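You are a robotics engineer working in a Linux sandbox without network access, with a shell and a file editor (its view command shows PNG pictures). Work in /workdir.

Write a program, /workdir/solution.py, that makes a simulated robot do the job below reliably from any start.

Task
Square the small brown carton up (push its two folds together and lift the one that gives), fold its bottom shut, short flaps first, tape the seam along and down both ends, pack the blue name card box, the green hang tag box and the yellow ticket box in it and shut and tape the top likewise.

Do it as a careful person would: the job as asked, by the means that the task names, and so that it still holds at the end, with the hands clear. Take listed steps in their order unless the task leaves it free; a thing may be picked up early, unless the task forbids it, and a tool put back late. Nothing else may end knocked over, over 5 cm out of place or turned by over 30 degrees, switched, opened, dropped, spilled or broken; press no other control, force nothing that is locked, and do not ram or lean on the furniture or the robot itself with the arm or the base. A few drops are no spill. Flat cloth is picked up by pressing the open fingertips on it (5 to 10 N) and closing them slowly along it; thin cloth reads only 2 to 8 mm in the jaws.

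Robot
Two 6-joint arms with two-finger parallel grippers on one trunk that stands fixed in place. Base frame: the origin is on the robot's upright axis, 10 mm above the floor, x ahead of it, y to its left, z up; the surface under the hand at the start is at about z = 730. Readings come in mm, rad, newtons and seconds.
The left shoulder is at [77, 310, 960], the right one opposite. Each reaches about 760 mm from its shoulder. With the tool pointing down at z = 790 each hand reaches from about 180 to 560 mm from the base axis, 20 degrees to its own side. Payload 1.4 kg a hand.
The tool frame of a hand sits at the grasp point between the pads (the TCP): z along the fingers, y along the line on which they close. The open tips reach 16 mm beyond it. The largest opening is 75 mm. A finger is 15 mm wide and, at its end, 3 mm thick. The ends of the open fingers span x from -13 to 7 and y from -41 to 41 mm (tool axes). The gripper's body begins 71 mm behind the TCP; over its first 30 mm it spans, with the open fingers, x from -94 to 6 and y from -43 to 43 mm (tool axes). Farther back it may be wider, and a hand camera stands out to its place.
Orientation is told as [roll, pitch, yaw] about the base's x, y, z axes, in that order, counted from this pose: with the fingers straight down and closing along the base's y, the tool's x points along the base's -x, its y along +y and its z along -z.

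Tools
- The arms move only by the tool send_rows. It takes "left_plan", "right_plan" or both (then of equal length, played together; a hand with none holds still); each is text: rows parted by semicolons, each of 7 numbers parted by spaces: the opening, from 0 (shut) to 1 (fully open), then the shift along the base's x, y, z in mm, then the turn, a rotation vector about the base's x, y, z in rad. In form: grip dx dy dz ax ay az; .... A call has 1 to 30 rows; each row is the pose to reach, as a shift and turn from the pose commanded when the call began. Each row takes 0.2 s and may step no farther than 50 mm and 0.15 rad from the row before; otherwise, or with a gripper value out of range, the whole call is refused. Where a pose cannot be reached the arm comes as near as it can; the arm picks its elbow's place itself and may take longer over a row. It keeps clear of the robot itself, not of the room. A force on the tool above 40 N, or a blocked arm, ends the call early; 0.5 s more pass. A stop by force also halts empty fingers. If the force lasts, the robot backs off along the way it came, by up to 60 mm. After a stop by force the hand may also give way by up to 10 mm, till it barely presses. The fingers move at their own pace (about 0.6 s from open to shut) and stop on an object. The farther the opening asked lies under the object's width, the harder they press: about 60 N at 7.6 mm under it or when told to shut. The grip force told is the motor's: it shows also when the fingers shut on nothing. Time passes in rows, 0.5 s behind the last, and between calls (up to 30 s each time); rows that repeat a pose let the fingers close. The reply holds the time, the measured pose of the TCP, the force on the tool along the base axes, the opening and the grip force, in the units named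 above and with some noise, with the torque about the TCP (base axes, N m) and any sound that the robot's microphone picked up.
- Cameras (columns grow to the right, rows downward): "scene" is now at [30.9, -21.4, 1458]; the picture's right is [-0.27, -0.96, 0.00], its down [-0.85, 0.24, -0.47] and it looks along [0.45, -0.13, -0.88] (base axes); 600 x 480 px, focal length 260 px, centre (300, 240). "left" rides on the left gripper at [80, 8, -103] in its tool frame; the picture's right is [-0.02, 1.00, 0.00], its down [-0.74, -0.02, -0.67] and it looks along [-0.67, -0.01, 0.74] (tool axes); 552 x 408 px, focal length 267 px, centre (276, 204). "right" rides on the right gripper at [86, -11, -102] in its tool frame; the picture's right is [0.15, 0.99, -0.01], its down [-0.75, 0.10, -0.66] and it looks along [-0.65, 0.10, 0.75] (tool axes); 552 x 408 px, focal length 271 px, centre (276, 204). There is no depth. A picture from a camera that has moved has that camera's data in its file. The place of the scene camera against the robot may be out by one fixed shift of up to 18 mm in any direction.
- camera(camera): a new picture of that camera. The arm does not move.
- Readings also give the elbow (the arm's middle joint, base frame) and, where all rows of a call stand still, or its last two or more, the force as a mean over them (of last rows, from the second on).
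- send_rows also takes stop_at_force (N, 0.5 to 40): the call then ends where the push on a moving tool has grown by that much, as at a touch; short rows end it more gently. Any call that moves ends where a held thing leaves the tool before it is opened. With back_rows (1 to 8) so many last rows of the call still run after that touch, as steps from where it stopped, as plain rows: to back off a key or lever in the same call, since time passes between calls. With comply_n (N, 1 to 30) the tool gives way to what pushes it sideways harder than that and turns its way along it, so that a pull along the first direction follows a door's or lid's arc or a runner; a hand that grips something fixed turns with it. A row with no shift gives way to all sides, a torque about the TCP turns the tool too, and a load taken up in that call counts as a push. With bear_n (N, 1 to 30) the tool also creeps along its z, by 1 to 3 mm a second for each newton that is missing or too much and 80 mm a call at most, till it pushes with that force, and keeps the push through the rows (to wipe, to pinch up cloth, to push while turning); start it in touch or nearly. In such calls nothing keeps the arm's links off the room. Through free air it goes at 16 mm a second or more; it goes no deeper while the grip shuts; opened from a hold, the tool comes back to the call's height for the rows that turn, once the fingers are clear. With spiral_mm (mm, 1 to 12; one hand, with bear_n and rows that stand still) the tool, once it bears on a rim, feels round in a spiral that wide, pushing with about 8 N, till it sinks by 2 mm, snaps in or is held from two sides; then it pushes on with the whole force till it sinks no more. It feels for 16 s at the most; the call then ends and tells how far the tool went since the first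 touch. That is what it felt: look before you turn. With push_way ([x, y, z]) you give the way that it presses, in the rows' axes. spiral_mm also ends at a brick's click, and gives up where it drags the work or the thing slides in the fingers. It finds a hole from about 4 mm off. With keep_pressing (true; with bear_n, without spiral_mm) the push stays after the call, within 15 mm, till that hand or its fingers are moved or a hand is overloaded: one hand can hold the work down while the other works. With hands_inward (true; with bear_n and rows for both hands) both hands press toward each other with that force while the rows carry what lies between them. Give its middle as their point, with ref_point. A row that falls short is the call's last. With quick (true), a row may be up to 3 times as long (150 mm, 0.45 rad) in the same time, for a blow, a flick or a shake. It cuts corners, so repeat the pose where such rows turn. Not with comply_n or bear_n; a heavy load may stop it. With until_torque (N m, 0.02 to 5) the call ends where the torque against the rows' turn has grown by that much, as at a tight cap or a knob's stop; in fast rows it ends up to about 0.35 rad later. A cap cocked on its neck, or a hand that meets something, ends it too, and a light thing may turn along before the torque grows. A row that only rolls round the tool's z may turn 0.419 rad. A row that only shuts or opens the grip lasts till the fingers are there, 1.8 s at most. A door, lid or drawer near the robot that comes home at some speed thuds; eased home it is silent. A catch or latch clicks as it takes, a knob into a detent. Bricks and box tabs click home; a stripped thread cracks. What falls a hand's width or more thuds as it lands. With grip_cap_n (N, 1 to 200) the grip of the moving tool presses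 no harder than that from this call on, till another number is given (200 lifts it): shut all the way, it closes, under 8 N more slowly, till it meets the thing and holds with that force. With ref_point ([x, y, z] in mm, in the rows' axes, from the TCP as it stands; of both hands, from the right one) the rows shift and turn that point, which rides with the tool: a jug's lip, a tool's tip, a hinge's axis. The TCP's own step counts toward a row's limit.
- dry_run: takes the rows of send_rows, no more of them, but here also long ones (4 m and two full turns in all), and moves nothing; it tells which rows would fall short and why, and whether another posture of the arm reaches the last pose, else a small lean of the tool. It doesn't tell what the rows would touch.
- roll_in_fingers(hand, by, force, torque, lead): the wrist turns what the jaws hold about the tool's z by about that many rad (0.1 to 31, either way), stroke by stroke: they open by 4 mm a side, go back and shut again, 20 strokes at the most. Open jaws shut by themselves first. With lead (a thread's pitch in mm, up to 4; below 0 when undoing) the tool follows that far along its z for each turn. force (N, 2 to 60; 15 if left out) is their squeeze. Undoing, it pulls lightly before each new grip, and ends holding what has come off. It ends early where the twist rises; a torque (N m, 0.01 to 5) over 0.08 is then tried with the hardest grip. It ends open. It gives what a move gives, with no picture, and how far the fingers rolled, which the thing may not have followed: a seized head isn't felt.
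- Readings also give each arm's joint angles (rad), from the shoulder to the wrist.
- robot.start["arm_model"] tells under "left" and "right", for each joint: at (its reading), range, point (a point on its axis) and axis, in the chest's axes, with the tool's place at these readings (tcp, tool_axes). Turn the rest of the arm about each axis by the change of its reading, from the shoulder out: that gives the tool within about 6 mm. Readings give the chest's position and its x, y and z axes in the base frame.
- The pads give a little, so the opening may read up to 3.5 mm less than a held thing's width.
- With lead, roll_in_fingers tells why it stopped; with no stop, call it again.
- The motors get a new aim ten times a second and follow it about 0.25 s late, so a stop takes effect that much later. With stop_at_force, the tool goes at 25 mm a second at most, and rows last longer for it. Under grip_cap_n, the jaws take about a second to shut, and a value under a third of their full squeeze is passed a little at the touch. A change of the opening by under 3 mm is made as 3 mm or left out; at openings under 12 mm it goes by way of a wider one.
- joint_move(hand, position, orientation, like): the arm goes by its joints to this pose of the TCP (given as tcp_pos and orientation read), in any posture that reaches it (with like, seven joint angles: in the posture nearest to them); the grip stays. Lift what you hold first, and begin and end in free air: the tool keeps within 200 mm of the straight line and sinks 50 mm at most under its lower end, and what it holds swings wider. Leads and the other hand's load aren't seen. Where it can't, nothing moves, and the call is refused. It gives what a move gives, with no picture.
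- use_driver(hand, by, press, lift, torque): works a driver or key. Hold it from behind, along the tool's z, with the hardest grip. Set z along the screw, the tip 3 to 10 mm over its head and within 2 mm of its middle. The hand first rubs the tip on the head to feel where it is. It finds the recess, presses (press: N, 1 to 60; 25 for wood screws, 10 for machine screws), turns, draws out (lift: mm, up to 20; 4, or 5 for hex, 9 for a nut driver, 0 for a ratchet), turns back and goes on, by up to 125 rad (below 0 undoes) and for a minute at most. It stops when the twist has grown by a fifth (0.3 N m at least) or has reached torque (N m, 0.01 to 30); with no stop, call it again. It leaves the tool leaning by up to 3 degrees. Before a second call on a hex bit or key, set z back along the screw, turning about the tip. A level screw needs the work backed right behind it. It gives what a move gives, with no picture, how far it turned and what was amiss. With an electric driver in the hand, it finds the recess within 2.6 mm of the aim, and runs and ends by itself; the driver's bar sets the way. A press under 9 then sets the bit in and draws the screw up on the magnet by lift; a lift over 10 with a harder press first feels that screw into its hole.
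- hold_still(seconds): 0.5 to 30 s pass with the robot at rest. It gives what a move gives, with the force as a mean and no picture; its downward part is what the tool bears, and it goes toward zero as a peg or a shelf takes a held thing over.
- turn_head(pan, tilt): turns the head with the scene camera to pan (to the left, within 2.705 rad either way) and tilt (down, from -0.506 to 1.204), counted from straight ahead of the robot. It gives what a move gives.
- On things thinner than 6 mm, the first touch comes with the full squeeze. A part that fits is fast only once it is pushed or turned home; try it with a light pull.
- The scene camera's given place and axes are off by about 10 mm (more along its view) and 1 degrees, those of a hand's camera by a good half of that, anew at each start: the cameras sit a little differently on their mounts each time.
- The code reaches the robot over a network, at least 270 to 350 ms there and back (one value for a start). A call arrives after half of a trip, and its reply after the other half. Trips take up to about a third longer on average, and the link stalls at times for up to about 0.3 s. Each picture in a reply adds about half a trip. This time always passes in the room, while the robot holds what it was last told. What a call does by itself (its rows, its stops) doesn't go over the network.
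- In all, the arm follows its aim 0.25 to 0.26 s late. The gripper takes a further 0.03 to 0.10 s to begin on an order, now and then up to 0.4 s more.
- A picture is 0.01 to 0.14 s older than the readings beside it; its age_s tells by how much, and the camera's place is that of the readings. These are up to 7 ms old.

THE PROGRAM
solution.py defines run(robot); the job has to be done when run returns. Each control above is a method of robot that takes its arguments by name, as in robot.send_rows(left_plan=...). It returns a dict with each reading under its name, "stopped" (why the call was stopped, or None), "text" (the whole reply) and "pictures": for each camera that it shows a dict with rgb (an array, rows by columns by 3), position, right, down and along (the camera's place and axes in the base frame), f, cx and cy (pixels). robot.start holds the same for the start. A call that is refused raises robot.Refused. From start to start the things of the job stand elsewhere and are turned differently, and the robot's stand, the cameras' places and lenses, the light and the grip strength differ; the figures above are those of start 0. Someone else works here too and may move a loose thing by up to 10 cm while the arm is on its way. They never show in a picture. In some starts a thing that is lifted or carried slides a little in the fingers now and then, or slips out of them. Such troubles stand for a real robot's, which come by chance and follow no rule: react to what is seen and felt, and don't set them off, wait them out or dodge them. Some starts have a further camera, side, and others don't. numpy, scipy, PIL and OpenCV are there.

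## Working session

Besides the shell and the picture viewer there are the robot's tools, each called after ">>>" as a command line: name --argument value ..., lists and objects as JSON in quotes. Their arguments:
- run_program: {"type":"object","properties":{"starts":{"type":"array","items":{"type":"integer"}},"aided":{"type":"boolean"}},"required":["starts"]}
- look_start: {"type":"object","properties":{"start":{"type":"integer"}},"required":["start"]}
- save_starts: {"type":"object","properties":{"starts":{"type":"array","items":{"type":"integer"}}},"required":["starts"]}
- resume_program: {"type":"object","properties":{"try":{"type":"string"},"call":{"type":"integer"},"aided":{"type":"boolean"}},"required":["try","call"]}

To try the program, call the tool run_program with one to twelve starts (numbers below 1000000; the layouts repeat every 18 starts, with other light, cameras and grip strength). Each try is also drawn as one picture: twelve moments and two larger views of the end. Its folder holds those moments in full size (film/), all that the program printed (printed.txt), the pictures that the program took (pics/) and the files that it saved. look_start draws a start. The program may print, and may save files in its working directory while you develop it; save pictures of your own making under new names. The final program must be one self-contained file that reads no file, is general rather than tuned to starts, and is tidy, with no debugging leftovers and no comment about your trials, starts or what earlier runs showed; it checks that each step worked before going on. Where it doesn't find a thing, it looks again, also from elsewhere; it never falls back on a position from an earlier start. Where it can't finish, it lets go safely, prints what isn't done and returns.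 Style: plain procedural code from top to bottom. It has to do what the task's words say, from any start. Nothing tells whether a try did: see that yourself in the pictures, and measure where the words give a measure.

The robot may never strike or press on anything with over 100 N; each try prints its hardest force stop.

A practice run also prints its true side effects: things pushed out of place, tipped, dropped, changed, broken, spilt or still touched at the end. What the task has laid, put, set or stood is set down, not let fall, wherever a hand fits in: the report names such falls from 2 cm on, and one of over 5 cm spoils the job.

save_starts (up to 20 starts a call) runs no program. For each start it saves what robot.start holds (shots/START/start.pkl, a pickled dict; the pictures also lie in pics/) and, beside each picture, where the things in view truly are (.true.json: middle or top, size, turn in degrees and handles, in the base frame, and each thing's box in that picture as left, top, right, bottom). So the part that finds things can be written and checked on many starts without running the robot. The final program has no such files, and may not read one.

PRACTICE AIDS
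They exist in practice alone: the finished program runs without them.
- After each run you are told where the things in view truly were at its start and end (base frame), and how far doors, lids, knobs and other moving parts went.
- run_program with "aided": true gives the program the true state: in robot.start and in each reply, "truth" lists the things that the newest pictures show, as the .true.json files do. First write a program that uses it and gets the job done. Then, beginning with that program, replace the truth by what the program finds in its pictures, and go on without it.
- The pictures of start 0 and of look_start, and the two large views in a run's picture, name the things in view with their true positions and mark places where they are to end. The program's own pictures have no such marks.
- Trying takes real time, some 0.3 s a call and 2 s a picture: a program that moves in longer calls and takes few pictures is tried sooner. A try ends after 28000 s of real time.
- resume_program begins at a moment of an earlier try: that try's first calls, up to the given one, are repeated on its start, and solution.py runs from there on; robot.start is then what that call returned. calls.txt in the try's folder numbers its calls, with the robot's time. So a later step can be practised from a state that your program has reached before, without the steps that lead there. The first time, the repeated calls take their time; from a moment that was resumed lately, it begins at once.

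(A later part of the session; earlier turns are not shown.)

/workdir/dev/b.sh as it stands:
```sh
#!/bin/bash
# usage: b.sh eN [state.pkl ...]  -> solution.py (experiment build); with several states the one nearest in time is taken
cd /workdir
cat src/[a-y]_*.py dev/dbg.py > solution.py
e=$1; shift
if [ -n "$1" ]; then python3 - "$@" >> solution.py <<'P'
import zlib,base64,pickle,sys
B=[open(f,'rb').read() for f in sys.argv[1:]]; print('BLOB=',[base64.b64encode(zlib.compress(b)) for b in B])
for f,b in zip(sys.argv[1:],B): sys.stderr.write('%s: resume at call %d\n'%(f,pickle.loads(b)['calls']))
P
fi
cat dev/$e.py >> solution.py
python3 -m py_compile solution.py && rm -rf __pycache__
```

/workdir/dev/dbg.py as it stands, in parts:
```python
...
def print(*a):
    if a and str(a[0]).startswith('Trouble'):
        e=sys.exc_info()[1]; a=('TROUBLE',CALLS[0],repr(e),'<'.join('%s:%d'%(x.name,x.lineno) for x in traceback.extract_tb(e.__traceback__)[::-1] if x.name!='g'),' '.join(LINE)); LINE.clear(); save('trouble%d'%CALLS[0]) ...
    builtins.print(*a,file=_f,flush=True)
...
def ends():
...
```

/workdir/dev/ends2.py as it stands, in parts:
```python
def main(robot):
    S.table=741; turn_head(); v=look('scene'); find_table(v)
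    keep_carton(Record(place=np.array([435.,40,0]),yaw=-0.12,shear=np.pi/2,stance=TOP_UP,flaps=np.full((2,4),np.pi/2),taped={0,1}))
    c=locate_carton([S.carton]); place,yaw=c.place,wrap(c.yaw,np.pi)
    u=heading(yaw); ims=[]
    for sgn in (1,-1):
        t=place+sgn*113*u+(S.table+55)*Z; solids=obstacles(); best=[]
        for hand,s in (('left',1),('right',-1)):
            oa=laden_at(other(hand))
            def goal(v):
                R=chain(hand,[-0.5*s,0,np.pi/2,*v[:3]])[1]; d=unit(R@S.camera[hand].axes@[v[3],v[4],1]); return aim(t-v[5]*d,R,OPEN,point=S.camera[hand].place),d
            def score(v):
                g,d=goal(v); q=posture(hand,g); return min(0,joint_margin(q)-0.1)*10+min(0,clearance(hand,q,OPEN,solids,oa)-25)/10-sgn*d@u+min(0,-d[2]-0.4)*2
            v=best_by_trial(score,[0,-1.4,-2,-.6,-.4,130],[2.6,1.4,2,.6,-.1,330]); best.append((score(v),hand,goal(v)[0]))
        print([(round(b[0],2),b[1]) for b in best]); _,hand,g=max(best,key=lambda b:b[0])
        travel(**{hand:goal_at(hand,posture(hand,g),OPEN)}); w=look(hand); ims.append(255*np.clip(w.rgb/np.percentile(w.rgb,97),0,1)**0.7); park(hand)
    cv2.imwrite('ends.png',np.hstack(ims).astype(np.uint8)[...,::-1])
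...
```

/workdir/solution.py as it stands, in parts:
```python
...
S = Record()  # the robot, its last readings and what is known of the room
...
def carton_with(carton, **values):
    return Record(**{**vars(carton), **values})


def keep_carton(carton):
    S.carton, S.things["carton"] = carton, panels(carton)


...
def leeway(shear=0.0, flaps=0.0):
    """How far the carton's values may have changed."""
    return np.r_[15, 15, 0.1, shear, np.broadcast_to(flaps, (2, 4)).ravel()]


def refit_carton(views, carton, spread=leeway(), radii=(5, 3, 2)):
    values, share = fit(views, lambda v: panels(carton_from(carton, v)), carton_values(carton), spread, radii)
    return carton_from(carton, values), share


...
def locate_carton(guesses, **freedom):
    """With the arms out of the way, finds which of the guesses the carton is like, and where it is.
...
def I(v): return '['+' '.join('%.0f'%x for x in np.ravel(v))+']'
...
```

View /workdir/runs/138_start226/ends.png

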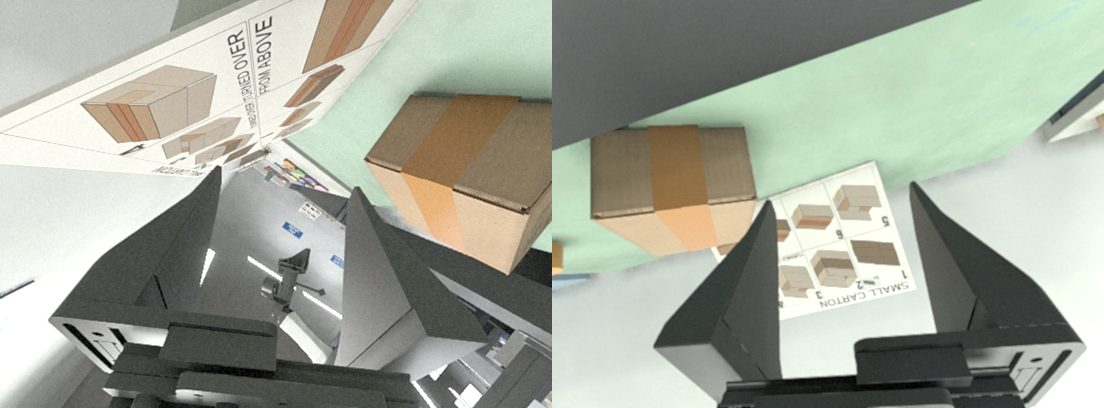

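>>> resume_program --try "136_start230" --call 809

```text
start 230: the program ran to its end; ended at 2108 s after 13 calls; force stops 0; side effects: none; picture: runs/139_start230/film.png
truly, at the start (base frame, mm): blue name card box middle [530.0, -48.0, 767.0], turned 75.0 degrees; small brown carton inside top [495.0, -238.0, 822.0], turned -115.0 degrees; green hang tag box middle [654.0, 31.0, 767.0], turned -136.0 degrees; yellow ticket box middle [401.0, 11.0, 767.0], turned 100.0 degrees; small brown carton back bottom flap middle [399.0, -348.0, 759.0], turned to 0.0 degrees (shut 90.0, open 0.0); small brown carton front bottom flap middle [458.0, -220.0, 750.0], turned to 0.0 degrees (shut 90.0, open 0.0); small brown carton left bottom flap middle [478.0, -186.0, 756.0], turned to 0.0 degrees (shut 90.0, open 0.0); small brown carton back wall middle [473.0, -381.0, 759.0], turned to 178.0 degrees (shut 90.0, open 0.0); small brown carton left wall middle [548.0, -218.0, 756.0], turned to 2.0 degrees (shut 90.0, open 0.0); small brown carton back top flap middle [547.0, -415.0, 759.0], turned to 0.0 degrees (shut 90.0, open 0.0); small brown carton front top flap middle [605.0, -288.0, 750.0], turned to 0.0 degrees (shut 90.0, open 0.0); small brown carton left top flap middle [619.0, -250.0, 756.0], turned to 0.0 degrees (shut 90.0, open 0.0)
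truly, at the end (base frame, mm): small brown carton middle [441.0, 119.0, 796.0], turned -4.0 degrees
truly, parts that move: small brown carton back bottom flap turns from 90 (shut) to 0 (open) degrees: 0 at the start, -4 to 90.4 on the way, 90 at the end; small brown carton front bottom flap turns from 90 (shut) to 0 (open) degrees: 0 at the start, -4.6 to 90.4 on the way, 90 at the end; small brown carton left bottom flap turns from 90 (shut) to 0 (open) degrees: 0 at the start, 0 to 158.3 on the way, 89.7 at the end; small brown carton back wall turns from 90 (shut) to 0 (open) degrees: 178 at the start, 45 to 178 on the way, 91.8 at the end; small brown carton left wall turns from 90 (shut) to 0 (open) degrees: 2 at the start, 2 to 135 on the way, 88.2 at the end; small brown carton back top flap turns from 90 (shut) to 0 (open) degrees: 0 at the start, -2 to 90.3 on the way, 90.3 at the end; small brown carton front top flap turns from 90 (shut) to 0 (open) degrees: 0 at the start, -0.8 to 90.4 on the way, 90.3 at the end; small brown carton left top flap turns from 90 (shut) to 0 (open) degrees: 0 at the start, -1.7 to 156 on the way, 90 at the end
```

>>> resume_program --try "136_start219" --call 704

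```text
start 219: the program ran to its end; ended at 1804 s after 13 calls; force stops 0; side effects: none; picture: runs/140_start219/film.png
truly, at the start (base frame, mm): small brown carton middle [438.0, -61.0, 740.0], turned 18.0 degrees; blue name card box middle [524.0, 152.0, 756.0], turned 93.0 degrees; small brown carton inside top [450.0, -98.0, 812.0], turned 18.0 degrees; green hang tag box middle [353.0, 124.0, 756.0], turned 104.0 degrees; yellow ticket box middle [678.0, 163.0, 756.0], turned -123.0 degrees; small brown carton left wall middle [400.0, -73.0, 747.0], turned to 2.0 degrees (shut 90.0, open 0.0); small brown carton left bottom flap middle [423.0, -147.0, 747.0], turned to 0.0 degrees (shut 90.0, open 0.0); small brown carton left top flap middle [376.0, 1.0, 747.0], turned to 0.0 degrees (shut 90.0, open 0.0); small brown carton front bottom flap middle [463.0, -138.0, 740.0], turned to 0.0 degrees (shut 90.0, open 0.0); small brown carton front top flap middle [413.0, 17.0, 740.0], turned to 0.0 degrees (shut 90.0, open 0.0); small brown carton back wall middle [571.0, -18.0, 749.0], turned to 178.0 degrees (shut 90.0, open 0.0); small brown carton back bottom flap middle [596.0, -95.0, 749.0], turned to 0.0 degrees (shut 90.0, open 0.0); small brown carton back top flap middle [546.0, 60.0, 749.0], turned to 0.0 degrees (shut 90.0, open 0.0)
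truly, at the end (base frame, mm): small brown carton middle [452.0, 125.0, 786.0], turned -6.0 degrees
truly, parts that move: small brown carton left wall turns from 90 (shut) to 0 (open) degrees: 2 at the start, 2 to 135 on the way, 88.4 at the end; small brown carton left bottom flap turns from 90 (shut) to 0 (open) degrees: 0 at the start, 0 to 156.7 on the way, 89.7 at the end; small brown carton left top flap turns from 90 (shut) to 0 (open) degrees: 0 at the start, -1.5 to 154.9 on the way, 90.1 at the end; small brown carton front bottom flap turns from 90 (shut) to 0 (open) degrees: 0 at the start, -1.2 to 90.4 on the way, 90 at the end; small brown carton front top flap turns from 90 (shut) to 0 (open) degrees: 0 at the start, -2.2 to 90.4 on the way, 90.3 at the end; small brown carton back wall turns from 90 (shut) to 0 (open) degrees: 178 at the start, 45 to 178 on the way, 91.6 at the end; small brown carton back bottom flap turns from 90 (shut) to 0 (open) degrees: 0 at the start, -1.1 to 90.4 on the way, 90 at the end; small brown carton back top flap turns from 90 (shut) to 0 (open) degrees: 0 at the start, -1.8 to 90.4 on the way, 90.3 at the end
```

>>> resume_program --try "136_start222" --call 692

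```text
start 222: the program ran to its end; ended at 1700 s after 14 calls; force stops 0; side effects: none; picture: runs/141_start222/film.png
truly, at the start (base frame, mm): small brown carton middle [353.0, -149.0, 744.0], turned -83.0 degrees; blue name card box middle [452.0, 46.0, 760.0], turned -81.0 degrees; small brown carton inside top [314.0, -153.0, 816.0], turned -83.0 degrees; green hang tag box middle [290.0, 114.0, 760.0], turned 148.0 degrees; yellow ticket box middle [610.0, 116.0, 760.0], turned 1.0 degrees; small brown carton left bottom flap middle [271.0, -118.0, 750.0], turned to 0.0 degrees (shut 90.0, open 0.0); small brown carton left wall middle [348.0, -109.0, 750.0], turned to 2.0 degrees (shut 90.0, open 0.0); small brown carton front bottom flap middle [272.0, -159.0, 744.0], turned to 0.0 degrees (shut 90.0, open 0.0); small brown carton left top flap middle [425.0, -99.0, 750.0], turned to 0.0 degrees (shut 90.0, open 0.0); small brown carton front top flap middle [434.0, -138.0, 744.0], turned to 0.0 degrees (shut 90.0, open 0.0); small brown carton back bottom flap middle [290.0, -298.0, 753.0], turned to 0.0 degrees (shut 90.0, open 0.0); small brown carton back wall middle [371.0, -287.0, 753.0], turned to 178.0 degrees (shut 90.0, open 0.0); small brown carton back top flap middle [451.0, -277.0, 753.0], turned to 0.0 degrees (shut 90.0, open 0.0); leaflet middle [712.0, -190.0, 875.0], turned -84.0 degrees
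truly, at the end (base frame, mm): red tape gun middle [344.0, -601.0, 771.0], turned 71.0 degrees; small brown carton left top flap middle [361.0, 106.0, 831.0], turned to 90.0 degrees (shut 90.0, open 0.0); small brown carton front top flap middle [439.0, 134.0, 835.0], turned to 90.4 degrees (shut 90.0, open 0.0)
truly, parts that move: small brown carton left bottom flap turns from 90 (shut) to 0 (open) degrees: 0 at the start, 0 to 158.2 on the way, 89.7 at the end; small brown carton left wall turns from 90 (shut) to 0 (open) degrees: 2 at the start, 2 to 135 on the way, 88.3 at the end; small brown carton front bottom flap turns from 90 (shut) to 0 (open) degrees: 0 at the start, -3.5 to 90.3 on the way, 90 at the end; small brown carton left top flap turns from 90 (shut) to 0 (open) degrees: 0 at the start, -2 to 154.4 on the way, 90 at the end; small brown carton front top flap turns from 90 (shut) to 0 (open) degrees: 0 at the start, -2.3 to 90.4 on the way, 90.4 at the end; small brown carton back bottom flap turns from 90 (shut) to 0 (open) degrees: 0 at the start, -3.2 to 90.4 on the way, 90 at the end; small brown carton back wall turns from 90 (shut) to 0 (open) degrees: 178 at the start, 45 to 178 on the way, 91.7 at the end; small brown carton back top flap turns from 90 (shut) to 0 (open) degrees: 0 at the start, -2.1 to 90.3 on the way, 90.3 at the end
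```

>>> resume_program --try "136_start236" --call 705

```text
start 236: the program ran to its end; ended at 1788 s after 13 calls; force stops 0; side effects: none; picture: runs/142_start236/film.png
truly, at the start (base frame, mm): small brown carton middle [357.0, -120.0, 735.0], turned -75.0 degrees; blue name card box middle [359.0, 54.0, 750.0], turned -6.0 degrees; small brown carton inside top [319.0, -131.0, 807.0], turned -75.0 degrees; green hang tag box middle [301.0, 190.0, 750.0], turned 82.0 degrees; yellow ticket box middle [467.0, 122.0, 750.0], turned 165.0 degrees; small brown carton left bottom flap middle [272.0, -102.0, 742.0], turned to 0.0 degrees (shut 90.0, open 0.0); small brown carton left wall middle [347.0, -82.0, 742.0], turned to 2.0 degrees (shut 90.0, open 0.0); small brown carton front bottom flap middle [279.0, -142.0, 735.0], turned to 0.0 degrees (shut 90.0, open 0.0); small brown carton left top flap middle [421.0, -61.0, 742.0], turned to 0.0 degrees (shut 90.0, open 0.0); small brown carton front top flap middle [436.0, -99.0, 735.0], turned to 0.0 degrees (shut 90.0, open 0.0); small brown carton back bottom flap middle [316.0, -277.0, 744.0], turned to 0.0 degrees (shut 90.0, open 0.0); small brown carton back wall middle [394.0, -255.0, 744.0], turned to 178.0 degrees (shut 90.0, open 0.0); small brown carton back top flap middle [473.0, -234.0, 744.0], turned to 0.0 degrees (shut 90.0, open 0.0); leaflet middle [680.0, -180.0, 866.0], turned -84.0 degrees
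truly, at the end (base frame, mm): small brown carton middle [444.0, 172.0, 781.0], turned -9.0 degrees; red tape gun middle [484.0, -522.0, 763.0], turned -41.0 degrees; small brown carton left top flap middle [359.0, 114.0, 823.0], turned to 90.3 degrees (shut 90.0, open 0.0); small brown carton front top flap middle [438.0, 137.0, 827.0], turned to 90.2 degrees (shut 90.0, open 0.0)
truly, parts that move: small brown carton left bottom flap turns from 90 (shut) to 0 (open) degrees: 0 at the start, 0 to 159.8 on the way, 89.7 at the end; small brown carton left wall turns from 90 (shut) to 0 (open) degrees: 2 at the start, 2 to 135 on the way, 88.6 at the end; small brown carton front bottom flap turns from 90 (shut) to 0 (open) degrees: 0 at the start, -3.6 to 90.4 on the way, 90 at the end; small brown carton left top flap turns from 90 (shut) to 0 (open) degrees: 0 at the start, -1.9 to 156.1 on the way, 90.3 at the end; small brown carton front top flap turns from 90 (shut) to 0 (open) degrees: 0 at the start, -1 to 90.3 on the way, 90.2 at the end; small brown carton back bottom flap turns from 90 (shut) to 0 (open) degrees: 0 at the start, -3.9 to 90.4 on the way, 90 at the end; small brown carton back wall turns from 90 (shut) to 0 (open) degrees: 178 at the start, 45 to 178 on the way, 91.4 at the end; small brown carton back top flap turns from 90 (shut) to 0 (open) degrees: 0 at the start, -1.9 to 90.4 on the way, 90.4 at the end
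```

```bash
cd /workdir; cat > dev/endsm.py <<'E'
import sys,glob,cv2,numpy as np,os
ims=[]
for r in sys.argv[1:]:
    d=glob.glob('/workdir/runs/%s_*'%r)[0]; print(d,open(d+'/out.txt').read().replace('\n',' ').replace('np.float64','')[:400])
    if not os.path.exists(d+'/ends.png'): continue
    im=cv2.imread(d+'/ends.png')[:300]; im=cv2.resize(im,None,fx=.72,fy=.72,interpolation=cv2.INTER_AREA); cv2.putText(im,d[-3:],(5,205),0,.7,(0,0,255),2); ims.append(im)
if len(ims)%2: ims.append(ims[0]*0)
cv2.imwrite('/workdir/dev/m1.png',np.vstack([np.hstack(ims[i:i+2]) for i in range(0,len(ims),2)]))
E
python3 dev/endsm.py 139 140 141 142; python3 - <<'E'
import json,glob
for s in (214,216,217,218,219,220,221,222,226,230,236,242):
    seen=set()
    for f in glob.glob('/workdir/shots/%d/**/*.true.json'%(s%18),recursive=True):
        T=json.load(open(f)); T=T['things'] if isinstance(T,dict) else T
        for t in T:
            if 'gun' in t['name']: seen.add((tuple(round(x) for x in t['centre']),round(t['yaw'])))
    print(s,seen)
E
```

```text
/workdir/runs/139_start230 SEE 5 TOP_UP [474 34] yaw -5 sh 90 0.38  |  [((0.27), 'left'), ((0.53), 'right')] [((0.91), 'left'), ((0.91), 'right')] 
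/workdir/runs/140_start219 SEE 5 TOP_UP [462 57] yaw -5 sh 90 0.58  |  [((0.39), 'left'), ((0.59), 'right')] [((0.9), 'left'), ((0.89), 'right')] 
/workdir/runs/141_start222 FAILED 11 Failed('the carton is not found') locate_carton:1362<main:2828<run:2734 ## 14 crash   
/workdir/runs/142_start236 SEE 5 TOP_UP [428 105] yaw -8 sh 90 0.72  |  [((0.42), 'left'), ((0.36), 'right')] [((0.91), 'left'), ((0.87), 'right')] 
214 set()
216 set()
217 set()
218 set()
219 set()
220 set()
221 set()
222 set()
226 set()
230 set()
236 set()
242 set()
```

View /workdir/dev/m1.png

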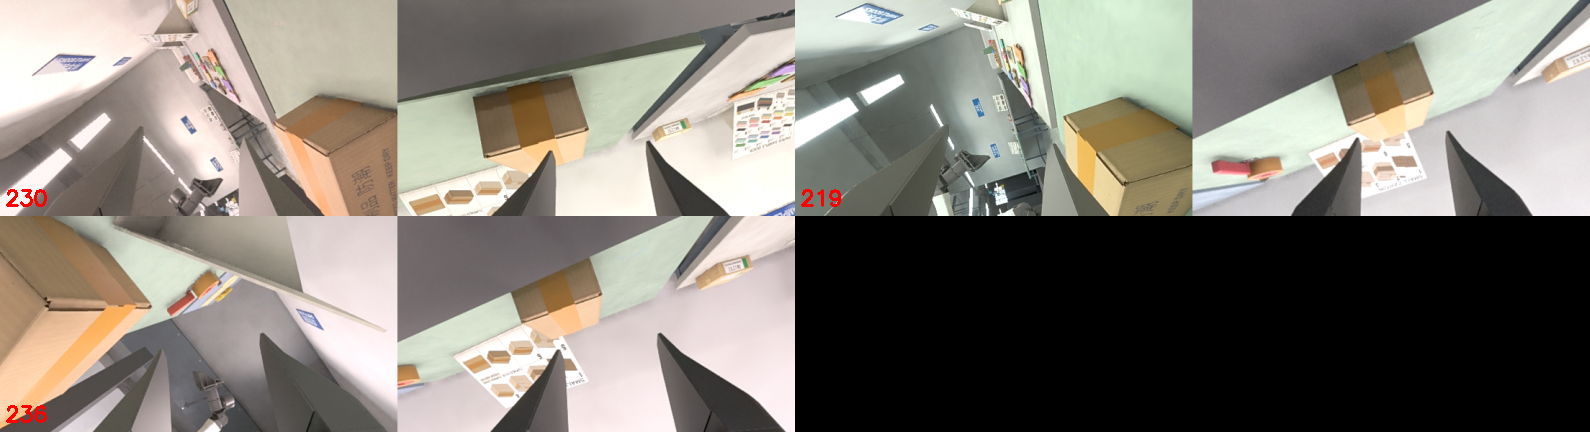

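```bash
cd /workdir && python3 - <<'E'
s=open('dev/ends2.py').read()
old="c=locate_carton([S.carton]);"
new="c=max((refit_carton([v],carton_with(S.carton,place=np.array([x,y,0.]),yaw=a),leeway(),(18,12,8,5,3,2)) for x in (420,460) for y in range(-80,141,40) for a in (-0.12,-0.5)),key=lambda r:r[1])[0]; keep_carton(c); print(I(c.place),c.yaw);"
if old in s: open('dev/ends2.py','w').write(s.replace(old,new))
E
dev/b.sh ends2; sed -n 910,918p solution.py
```

```text
def leeway(shear=0.0, flaps=0.0):
    """How far the carton's values may have changed."""
    return np.r_[15, 15, 0.1, shear, np.broadcast_to(flaps, (2, 4)).ravel()]


def refit_carton(views, carton, spread=leeway(), radii=(5, 3, 2)):
    values, share = fit(views, lambda v: panels(carton_from(carton, v)), carton_values(carton), spread, radii)
    return carton_from(carton, values), share
```

>>> resume_program --try "136_start222" --call 692

```text
start 222: the program ran to its end; ended at 1716 s after 12 calls; force stops 0; side effects: none; picture: runs/143_start222/film.png
truly, at the start (base frame, mm): small brown carton middle [353.0, -149.0, 744.0], turned -83.0 degrees; blue name card box middle [452.0, 46.0, 760.0], turned -81.0 degrees; small brown carton inside top [314.0, -153.0, 816.0], turned -83.0 degrees; green hang tag box middle [290.0, 114.0, 760.0], turned 148.0 degrees; yellow ticket box middle [610.0, 116.0, 760.0], turned 1.0 degrees; small brown carton left bottom flap middle [271.0, -118.0, 750.0], turned to 0.0 degrees (shut 90.0, open 0.0); small brown carton left wall middle [348.0, -109.0, 750.0], turned to 2.0 degrees (shut 90.0, open 0.0); small brown carton front bottom flap middle [272.0, -159.0, 744.0], turned to 0.0 degrees (shut 90.0, open 0.0); small brown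 carton left top flap middle [425.0, -99.0, 750.0], turned to 0.0 degrees (shut 90.0, open 0.0); small brown carton front top flap middle [434.0, -138.0, 744.0], turned to 0.0 degrees (shut 90.0, open 0.0); small brown carton back bottom flap middle [290.0, -298.0, 753.0], turned to 0.0 degrees (shut 90.0, open 0.0); small brown carton back wall middle [371.0, -287.0, 753.0], turned to 178.0 degrees (shut 90.0, open 0.0); small brown carton back top flap middle [451.0, -277.0, 753.0], turned to 0.0 degrees (shut 90.0, open 0.0); leaflet middle [712.0, -190.0, 875.0], turned -84.0 degrees
truly, at the end (base frame, mm): small brown carton middle [442.0, 170.0, 790.0], turned -5.0 degrees; red tape gun middle [344.0, -601.0, 771.0], turned 71.0 degrees; small brown carton left top flap middle [361.0, 106.0, 831.0], turned to 90.0 degrees (shut 90.0, open 0.0); small brown carton front top flap middle [439.0, 134.0, 835.0], turned to 90.4 degrees (shut 90.0, open 0.0)
truly, parts that move: small brown carton left bottom flap turns from 90 (shut) to 0 (open) degrees: 0 at the start, 0 to 0 on the way, 0 at the end; small brown carton left wall turns from 90 (shut) to 0 (open) degrees: 2 at the start, 2 to 88.3 on the way, 88.3 at the end; small brown carton front bottom flap turns from 90 (shut) to 0 (open) degrees: 0 at the start, 0 to 0 on the way, 0 at the end; small brown carton left top flap turns from 90 (shut) to 0 (open) degrees: 0 at the start, 0 to 90 on the way, 90 at the end; small brown carton front top flap turns from 90 (shut) to 0 (open) degrees: 0 at the start, 0 to 90.4 on the way, 90.4 at the end; small brown carton back bottom flap turns from 90 (shut) to 0 (open) degrees: 0 at the start, 0 to 0 on the way, 0 at the end; small brown carton back wall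 turns from 90 (shut) to 0 (open) degrees: 178 at the start, 91.7 to 178 on the way, 91.7 at the end; small brown carton back top flap turns from 90 (shut) to 0 (open) degrees: 0 at the start, 0 to 90.3 on the way, 90.3 at the end
```

```bash
cd /workdir; python3 dev/endsm.py 143
```

```text
/workdir/runs/143_start222 [437 126 0] -0.11618456336902305 [((0.36), 'left'), ((0.45), 'right')] [((0.91), 'left'), ((0.89), 'right')] 
```

>>> resume_program --try "136_start217" --call 683

```text
start 217: the program ran to its end; ended at 1793 s after 12 calls; force stops 0; side effects: none; picture: runs/144_start217/film.png
truly, at the start (base frame, mm): small brown carton middle [417.0, -110.0, 733.0], turned -74.0 degrees; blue name card box middle [674.0, 186.0, 747.0], turned -142.0 degrees; small brown carton inside top [379.0, -122.0, 805.0], turned -74.0 degrees; green hang tag box middle [417.0, 88.0, 747.0], turned -115.0 degrees; yellow ticket box middle [682.0, 11.0, 747.0], turned 146.0 degrees; small brown carton front bottom flap middle [339.0, -134.0, 733.0], turned to 0.0 degrees (shut 90.0, open 0.0); small brown carton left bottom flap middle [331.0, -94.0, 740.0], turned to 0.0 degrees (shut 90.0, open 0.0); small brown carton back bottom flap middle [378.0, -268.0, 742.0], turned to 0.0 degrees (shut 90.0, open 0.0); small brown carton left wall middle [405.0, -72.0, 740.0], turned to 2.0 degrees (shut 90.0, open 0.0); small brown carton back wall middle [456.0, -245.0, 742.0], turned to 178.0 degrees (shut 90.0, open 0.0); small brown carton left top flap middle [480.0, -50.0, 740.0], turned to 0.0 degrees (shut 90.0, open 0.0); small brown carton front top flap middle [495.0, -87.0, 733.0], turned to 0.0 degrees (shut 90.0, open 0.0);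 small brown carton back top flap middle [534.0, -222.0, 742.0], turned to 0.0 degrees (shut 90.0, open 0.0)
truly, at the end (base frame, mm): 
truly, parts that move: small brown carton front bottom flap turns from 90 (shut) to 0 (open) degrees: 0 at the start, -3.9 to 90.3 on the way, 90 at the end; small brown carton left bottom flap turns from 90 (shut) to 0 (open) degrees: 0 at the start, 0 to 158.2 on the way, 89.7 at the end; small brown carton back bottom flap turns from 90 (shut) to 0 (open) degrees: 0 at the start, -3.2 to 90.4 on the way, 90 at the end; small brown carton left wall turns from 90 (shut) to 0 (open) degrees: 2 at the start, 2 to 135 on the way, 88.7 at the end; small brown carton back wall turns from 90 (shut) to 0 (open) degrees: 178 at the start, 45 to 178 on the way, 91.3 at the end; small brown carton left top flap turns from 90 (shut) to 0 (open) degrees: 0 at the start, -2 to 155.4 on the way, 90 at the end; small brown carton front top flap turns from 90 (shut) to 0 (open) degrees: 0 at the start, -1.9 to 90.4 on the way, 90.4 at the end; small brown carton back top flap turns from 90 (shut) to 0 (open) degrees: 0 at the start, -0.7 to 90.3 on the way, 90.3 at the end
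```

>>> resume_program --try "136_start218" --call 627

```text
start 218: the program ran to its end; ended at 1646 s after 12 calls; force stops 0; side effects: none; picture: runs/145_start218/film.png
truly, at the start (base frame, mm): small brown carton middle [357.0, -120.0, 735.0], turned -75.0 degrees; blue name card box middle [359.0, 54.0, 750.0], turned -6.0 degrees; small brown carton inside top [319.0, -131.0, 807.0], turned -75.0 degrees; green hang tag box middle [301.0, 190.0, 750.0], turned 82.0 degrees; yellow ticket box middle [467.0, 122.0, 750.0], turned 165.0 degrees; small brown carton left bottom flap middle [272.0, -102.0, 742.0], turned to 0.0 degrees (shut 90.0, open 0.0); small brown carton left wall middle [347.0, -82.0, 742.0], turned to 2.0 degrees (shut 90.0, open 0.0); small brown carton front bottom flap middle [279.0, -142.0, 735.0], turned to 0.0 degrees (shut 90.0, open 0.0); small brown carton left top flap middle [421.0, -61.0, 742.0], turned to 0.0 degrees (shut 90.0, open 0.0); small brown carton front top flap middle [436.0, -99.0, 735.0], turned to 0.0 degrees (shut 90.0, open 0.0); small brown carton back bottom flap middle [316.0, -277.0, 744.0], turned to 0.0 degrees (shut 90.0, open 0.0); small brown carton back wall middle [394.0, -255.0, 744.0], turned to 178.0 degrees (shut 90.0, open 0.0); small brown carton back top flap middle [473.0, -234.0, 744.0], turned to 0.0 degrees (shut 90.0, open 0.0); leaflet middle [680.0, -180.0, 866.0], turned -84.0 degrees
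truly, at the end (base frame, mm): small brown carton middle [427.0, 174.0, 781.0], turned -6.0 degrees; red tape gun middle [484.0, -522.0, 763.0], turned -41.0 degrees; small brown carton front top flap middle [423.0, 138.0, 827.0], turned to 90.2 degrees (shut 90.0, open 0.0); small brown carton left top flap middle [346.0, 111.0, 823.0], turned to 90.3 degrees (shut 90.0, open 0.0)
truly, parts that move: small brown carton left bottom flap turns from 90 (shut) to 0 (open) degrees: 0 at the start, 0 to 158.8 on the way, 89.7 at the end; small brown carton left wall turns from 90 (shut) to 0 (open) degrees: 2 at the start, 2 to 135 on the way, 87.9 at the end; small brown carton front bottom flap turns from 90 (shut) to 0 (open) degrees: 0 at the start, -4.1 to 90.3 on the way, 90 at the end; small brown carton left top flap turns from 90 (shut) to 0 (open) degrees: 0 at the start, -1.9 to 154.6 on the way, 90.3 at the end; small brown carton front top flap turns from 90 (shut) to 0 (open) degrees: 0 at the start, -2.4 to 90.3 on the way, 90.2 at the end; small brown carton back bottom flap turns from 90 (shut) to 0 (open) degrees: 0 at the start, -4 to 90.4 on the way, 90 at the end; small brown carton back wall turns from 90 (shut) to 0 (open) degrees: 178 at the start, 45 to 178 on the way, 92.1 at the end; small brown carton back top flap turns from 90 (shut) to 0 (open) degrees: 0 at the start, -2 to 90.4 on the way, 90.4 at the end
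```

>>> resume_program --try "136_start220" --call 672

```text
start 220: the program ran to its end; ended at 1732 s after 12 calls; force stops 0; side effects: none; picture: runs/146_start220/film.png
truly, at the start (base frame, mm): small brown carton middle [332.0, -135.0, 739.0], turned -93.0 degrees; blue name card box middle [216.0, 116.0, 753.0], turned -56.0 degrees; small brown carton inside top [293.0, -133.0, 810.0], turned -93.0 degrees; green hang tag box middle [467.0, 127.0, 753.0], turned -155.0 degrees; yellow ticket box middle [349.0, 198.0, 753.0], turned 151.0 degrees; small brown carton left wall middle [334.0, -95.0, 745.0], turned to 2.0 degrees (shut 90.0, open 0.0); small brown carton left bottom flap middle [257.0, -91.0, 745.0], turned to 0.0 degrees (shut 90.0, open 0.0); small brown carton front bottom flap middle [251.0, -131.0, 739.0], turned to 0.0 degrees (shut 90.0, open 0.0); small brown carton left top flap middle [412.0, -100.0, 745.0], turned to 0.0 degrees (shut 90.0, open 0.0); small brown carton front top flap middle [413.0, -140.0, 739.0], turned to 0.0 degrees (shut 90.0, open 0.0); small brown carton back wall middle [324.0, -275.0, 747.0], turned to 178.0 degrees (shut 90.0, open 0.0); small brown carton back bottom flap middle [243.0, -270.0, 747.0], turned to 0.0 degrees (shut 90.0, open 0.0); small brown carton back top flap middle [405.0, -280.0, 747.0], turned to 0.0 degrees (shut 90.0, open 0.0); leaflet middle [698.0, -227.0, 870.0], turned -92.0 degrees
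truly, at the end (base frame, mm): red tape gun middle [333.0, -544.0, 766.0], turned 7.0 degrees; small brown carton left top flap middle [371.0, 97.0, 826.0], turned to 90.1 degrees (shut 90.0, open 0.0)
truly, parts that move: small brown carton left wall turns from 90 (shut) to 0 (open) degrees: 2 at the start, 2 to 135 on the way, 88.5 at the end; small brown carton left bottom flap turns from 90 (shut) to 0 (open) degrees: 0 at the start, 0 to 159.1 on the way, 89.7 at the end; small brown carton front bottom flap turns from 90 (shut) to 0 (open) degrees: 0 at the start, -3.9 to 90.3 on the way, 90 at the end; small brown carton left top flap turns from 90 (shut) to 0 (open) degrees: 0 at the start, -1.9 to 157.9 on the way, 90.1 at the end; small brown carton front top flap turns from 90 (shut) to 0 (open) degrees: 0 at the start, -2 to 90.4 on the way, 90.4 at the end; small brown carton back wall turns from 90 (shut) to 0 (open) degrees: 178 at the start, 45 to 178 on the way, 91.5 at the end; small brown carton back bottom flap turns from 90 (shut) to 0 (open) degrees: 0 at the start, -3.6 to 90.4 on the way, 90 at the end; small brown carton back top flap turns from 90 (shut) to 0 (open) degrees: 0 at the start, -1.8 to 90.4 on the way, 90.3 at the end
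```

>>> resume_program --try "136_start221" --call 674

```text
start 221: the program ran to its end; ended at 1678 s after 12 calls; force stops 0; side effects: none; picture: runs/147_start221/film.png
truly, at the start (base frame, mm): small brown carton middle [422.0, -135.0, 738.0], turned -49.0 degrees; blue name card box middle [534.0, 209.0, 753.0], turned 8.0 degrees; small brown carton inside top [392.0, -161.0, 810.0], turned -49.0 degrees; green hang tag box middle [350.0, 74.0, 753.0], turned -4.0 degrees; yellow ticket box middle [378.0, 202.0, 753.0], turned 178.0 degrees; small brown carton left bottom flap middle [337.0, -155.0, 744.0], turned to 0.0 degrees (shut 90.0, open 0.0); small brown carton left wall middle [396.0, -105.0, 744.0], turned to 2.0 degrees (shut 90.0, open 0.0); small brown carton front bottom flap middle [360.0, -188.0, 738.0], turned to 0.0 degrees (shut 90.0, open 0.0); small brown carton left top flap middle [454.0, -54.0, 744.0], turned to 0.0 degrees (shut 90.0, open 0.0); small brown carton front top flap middle [483.0, -82.0, 738.0], turned to 0.0 degrees (shut 90.0, open 0.0); small brown carton back bottom flap middle [451.0, -294.0, 747.0], turned to 0.0 degrees (shut 90.0, open 0.0); small brown carton back wall middle [513.0, -241.0, 747.0], turned to 178.0 degrees (shut 90.0, open 0.0); small brown carton back top flap middle [575.0, -188.0, 747.0], turned to 0.0 degrees (shut 90.0, open 0.0)
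truly, at the end (base frame, mm): small brown carton middle [439.0, 114.0, 784.0], turned -6.0 degrees; red tape gun middle [468.0, -505.0, 765.0], turned -38.0 degrees
truly, parts that move: small brown carton left bottom flap turns from 90 (shut) to 0 (open) degrees: 0 at the start, 0 to 160 on the way, 89.7 at the end; small brown carton left wall turns from 90 (shut) to 0 (open) degrees: 2 at the start, 2 to 135 on the way, 88.1 at the end; small brown carton front bottom flap turns from 90 (shut) to 0 (open) degrees: 0 at the start, -3.8 to 90.3 on the way, 90 at the end; small brown carton left top flap turns from 90 (shut) to 0 (open) degrees: 0 at the start, -1.8 to 155.9 on the way, 90 at the end; small brown carton front top flap turns from 90 (shut) to 0 (open) degrees: 0 at the start, -0.9 to 90.4 on the way, 90.3 at the end; small brown carton back bottom flap turns from 90 (shut) to 0 (open) degrees: 0 at the start, -3.4 to 90.4 on the way, 90 at the end; small brown carton back wall turns from 90 (shut) to 0 (open) degrees: 178 at the start, 45 to 178 on the way, 91.9 at the end; small brown carton back top flap turns from 90 (shut) to 0 (open) degrees: 0 at the start, -2.1 to 90.3 on the way, 90.3 at the end
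```

>>> resume_program --try "136_start242" --call 650

```text
start 242: the program ran to its end; ended at 1663 s after 12 calls; force stops 0; side effects: none; picture: runs/148_start242/film.png
truly, at the start (base frame, mm): small brown carton middle [371.0, -106.0, 740.0], turned -82.0 degrees; blue name card box middle [249.0, 232.0, 756.0], turned -115.0 degrees; small brown carton inside top [332.0, -112.0, 811.0], turned -82.0 degrees; green hang tag box middle [436.0, 98.0, 756.0], turned 95.0 degrees; yellow ticket box middle [438.0, 277.0, 756.0], turned 11.0 degrees; small brown carton left bottom flap middle [288.0, -77.0, 746.0], turned to 0.0 degrees (shut 90.0, open 0.0); small brown carton front bottom flap middle [290.0, -118.0, 740.0], turned to 0.0 degrees (shut 90.0, open 0.0); small brown carton left wall middle [365.0, -66.0, 746.0], turned to 2.0 degrees (shut 90.0, open 0.0); small brown carton left top flap middle [442.0, -55.0, 746.0], turned to 0.0 degrees (shut 90.0, open 0.0); small brown carton front top flap middle [451.0, -94.0, 740.0], turned to 0.0 degrees (shut 90.0, open 0.0); small brown carton back bottom flap middle [310.0, -256.0, 749.0], turned to 0.0 degrees (shut 90.0, open 0.0); small brown carton back wall middle [391.0, -244.0, 749.0], turned to 178.0 degrees (shut 90.0, open 0.0); small brown carton back top flap middle [471.0, -233.0, 749.0], turned to 0.0 degrees (shut 90.0, open 0.0); leaflet middle [681.0, -78.0, 871.0], turned -79.0 degrees
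truly, at the end (base frame, mm): red tape gun middle [471.0, -505.0, 767.0], turned 15.0 degrees
truly, parts that move: small brown carton left bottom flap turns from 90 (shut) to 0 (open) degrees: 0 at the start, 0 to 159.5 on the way, 89.7 at the end; small brown carton front bottom flap turns from 90 (shut) to 0 (open) degrees: 0 at the start, -3.6 to 90.3 on the way, 90 at the end; small brown carton left wall turns from 90 (shut) to 0 (open) degrees: 2 at the start, 2 to 135 on the way, 88 at the end; small brown carton left top flap turns from 90 (shut) to 0 (open) degrees: 0 at the start, -2.1 to 155.1 on the way, 90 at the end; small brown carton front top flap turns from 90 (shut) to 0 (open) degrees: 0 at the start, -2.4 to 90.3 on the way, 90.3 at the end; small brown carton back bottom flap turns from 90 (shut) to 0 (open) degrees: 0 at the start, -3.3 to 90.4 on the way, 90 at the end; small brown carton back wall turns from 90 (shut) to 0 (open) degrees: 178 at the start, 45 to 178 on the way, 92 at the end; small brown carton back top flap turns from 90 (shut) to 0 (open) degrees: 0 at the start, -2.1 to 90.3 on the way, 90.3 at the end
```

>>> resume_program --try "136_start214" --call 655

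```text
start 214: the program ran to its end; ended at 1658 s after 12 calls; force stops 0; side effects: none; picture: runs/149_start214/film.png
truly, at the start (base frame, mm): small brown carton middle [424.0, -162.0, 750.0], turned -85.0 degrees; blue name card box middle [404.0, 37.0, 764.0], turned -4.0 degrees; small brown carton inside top [385.0, -165.0, 821.0], turned -85.0 degrees; green hang tag box middle [636.0, 88.0, 764.0], turned 57.0 degrees; yellow ticket box middle [509.0, 126.0, 764.0], turned 92.0 degrees; small brown carton front bottom flap middle [343.0, -169.0, 750.0], turned to 0.0 degrees (shut 90.0, open 0.0); small brown carton back bottom flap middle [356.0, -308.0, 758.0], turned to 0.0 degrees (shut 90.0, open 0.0); small brown carton left bottom flap middle [344.0, -128.0, 756.0], turned to 0.0 degrees (shut 90.0, open 0.0); small brown carton back wall middle [437.0, -301.0, 758.0], turned to 178.0 degrees (shut 90.0, open 0.0); small brown carton left wall middle [421.0, -122.0, 756.0], turned to 2.0 degrees (shut 90.0, open 0.0); small brown carton front top flap middle [505.0, -155.0, 750.0], turned to 0.0 degrees (shut 90.0, open 0.0); small brown carton back top flap middle [518.0, -294.0, 758.0], turned to 0.0 degrees (shut 90.0, open 0.0); small brown carton left top flap middle [498.0, -115.0, 756.0], turned to 0.0 degrees (shut 90.0, open 0.0); red tape gun middle [639.0, -497.0, 777.0], turned 30.0 degrees
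truly, at the end (base frame, mm): 
truly, parts that move: small brown carton front bottom flap turns from 90 (shut) to 0 (open) degrees: 0 at the start, -4.8 to 90.3 on the way, 90 at the end; small brown carton back bottom flap turns from 90 (shut) to 0 (open) degrees: 0 at the start, -4.9 to 90.4 on the way, 90 at the end; small brown carton left bottom flap turns from 90 (shut) to 0 (open) degrees: 0 at the start, 0 to 150.9 on the way, 89.7 at the end; small brown carton back wall turns from 90 (shut) to 0 (open) degrees: 178 at the start, 45 to 178 on the way, 90.1 at the end; small brown carton left wall turns from 90 (shut) to 0 (open) degrees: 2 at the start, 2 to 135 on the way, 89.9 at the end; small brown carton front top flap turns from 90 (shut) to 0 (open) degrees: 0 at the start, -2 to 90.4 on the way, 90.3 at the end; small brown carton back top flap turns from 90 (shut) to 0 (open) degrees: 0 at the start, -1.9 to 90.3 on the way, 90.3 at the end; small brown carton left top flap turns from 90 (shut) to 0 (open) degrees: 0 at the start, -2.2 to 156.7 on the way, 90 at the end
```

>>> resume_program --try "136_start216" --call 654

```text
start 216: the program ran to its end; ended at 1662 s after 12 calls; force stops 0; side effects: none; picture: runs/150_start216/film.png
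truly, at the start (base frame, mm): small brown carton middle [400.0, -184.0, 732.0], turned -114.0 degrees; blue name card box middle [371.0, 41.0, 749.0], turned -133.0 degrees; small brown carton inside top [364.0, -168.0, 804.0], turned -114.0 degrees; green hang tag box middle [456.0, 264.0, 749.0], turned -3.0 degrees; yellow ticket box middle [503.0, 59.0, 749.0], turned 29.0 degrees; small brown carton left bottom flap middle [345.0, -116.0, 738.0], turned to 0.0 degrees (shut 90.0, open 0.0); small brown carton front bottom flap middle [326.0, -151.0, 732.0], turned to 0.0 degrees (shut 90.0, open 0.0); small brown carton left wall middle [416.0, -147.0, 738.0], turned to 2.0 degrees (shut 90.0, open 0.0); small brown carton back bottom flap middle [270.0, -280.0, 741.0], turned to 0.0 degrees (shut 90.0, open 0.0); small brown carton back wall middle [345.0, -312.0, 741.0], turned to 178.0 degrees (shut 90.0, open 0.0); small brown carton left top flap middle [487.0, -178.0, 738.0], turned to 0.0 degrees (shut 90.0, open 0.0); small brown carton front top flap middle [475.0, -216.0, 732.0], turned to 0.0 degrees (shut 90.0, open 0.0); small brown carton back top flap middle [419.0, -345.0, 741.0], turned to 0.0 degrees (shut 90.0, open 0.0); leaflet middle [718.0, -192.0, 863.0], turned -102.0 degrees
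truly, at the end (base frame, mm): red tape gun middle [554.0, -563.0, 759.0], turned -6.0 degrees
truly, parts that move: small brown carton left bottom flap turns from 90 (shut) to 0 (open) degrees: 0 at the start, 0 to 159.1 on the way, 89.7 at the end; small brown carton front bottom flap turns from 90 (shut) to 0 (open) degrees: 0 at the start, -4.4 to 90.4 on the way, 90 at the end; small brown carton left wall turns from 90 (shut) to 0 (open) degrees: 2 at the start, 2 to 135 on the way, 88 at the end; small brown carton back bottom flap turns from 90 (shut) to 0 (open) degrees: 0 at the start, -4 to 90.4 on the way, 90 at the end; small brown carton back wall turns from 90 (shut) to 0 (open) degrees: 178 at the start, 45 to 178 on the way, 92 at the end; small brown carton left top flap turns from 90 (shut) to 0 (open) degrees: 0 at the start, -2.2 to 155 on the way, 90 at the end; small brown carton front top flap turns from 90 (shut) to 0 (open) degrees: 0 at the start, -2 to 90.4 on the way, 90.4 at the end; small brown carton back top flap turns from 90 (shut) to 0 (open) degrees: 0 at the start, -2 to 90.3 on the way, 90.3 at the end
```

```bash
cd /workdir; cp dev/solution_final_136.py solution.py; cmp solution.py runs/136_start214/solution.py && echo restored; python3 dev/endsm.py 143 144 145 146 147 148 149 150
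```

```text
restored
/workdir/runs/143_start222 [437 126 0] -0.11618456336902305 [((0.36), 'left'), ((0.45), 'right')] [((0.91), 'left'), ((0.89), 'right')] 
/workdir/runs/144_start217 [466 50 0] -0.21838816821378176 [((0.19), 'left'), ((0.7), 'right')] [((0.87), 'left'), ((0.91), 'right')] 
/workdir/runs/145_start218 [405 101 0] -0.12660902691538078 [((0.34), 'left'), ((0.36), 'right')] [((0.88), 'left'), ((0.8), 'right')] 
/workdir/runs/146_start220 [443 81 0] -0.20495902568000035 [((0.15), 'left'), ((0.46), 'right')] [((0.88), 'left'), ((0.89), 'right')] 
/workdir/runs/147_start221 [436 48 0] -0.10498687604147965 [((0.39), 'left'), ((0.62), 'right')] [((0.9), 'left'), ((0.89), 'right')] 
/workdir/runs/148_start242 [421 -62 0] -0.4824538509745152 [((0.25), 'left'), ((0.79), 'right')] [((0.88), 'left'), ((0.9), 'right')] 
/workdir/runs/149_start214 [431 38 0] -0.06110477586109859 [((0.37), 'left'), ((0.65), 'right')] [((0.85), 'left'), ((0.89), 'right')] 
/workdir/runs/150_start216 [432 81 0] -0.21119042452473652 [((0.4), 'left'), ((0.56), 'right')] [((0.88), 'left'), ((0.89), 'right')] 
```

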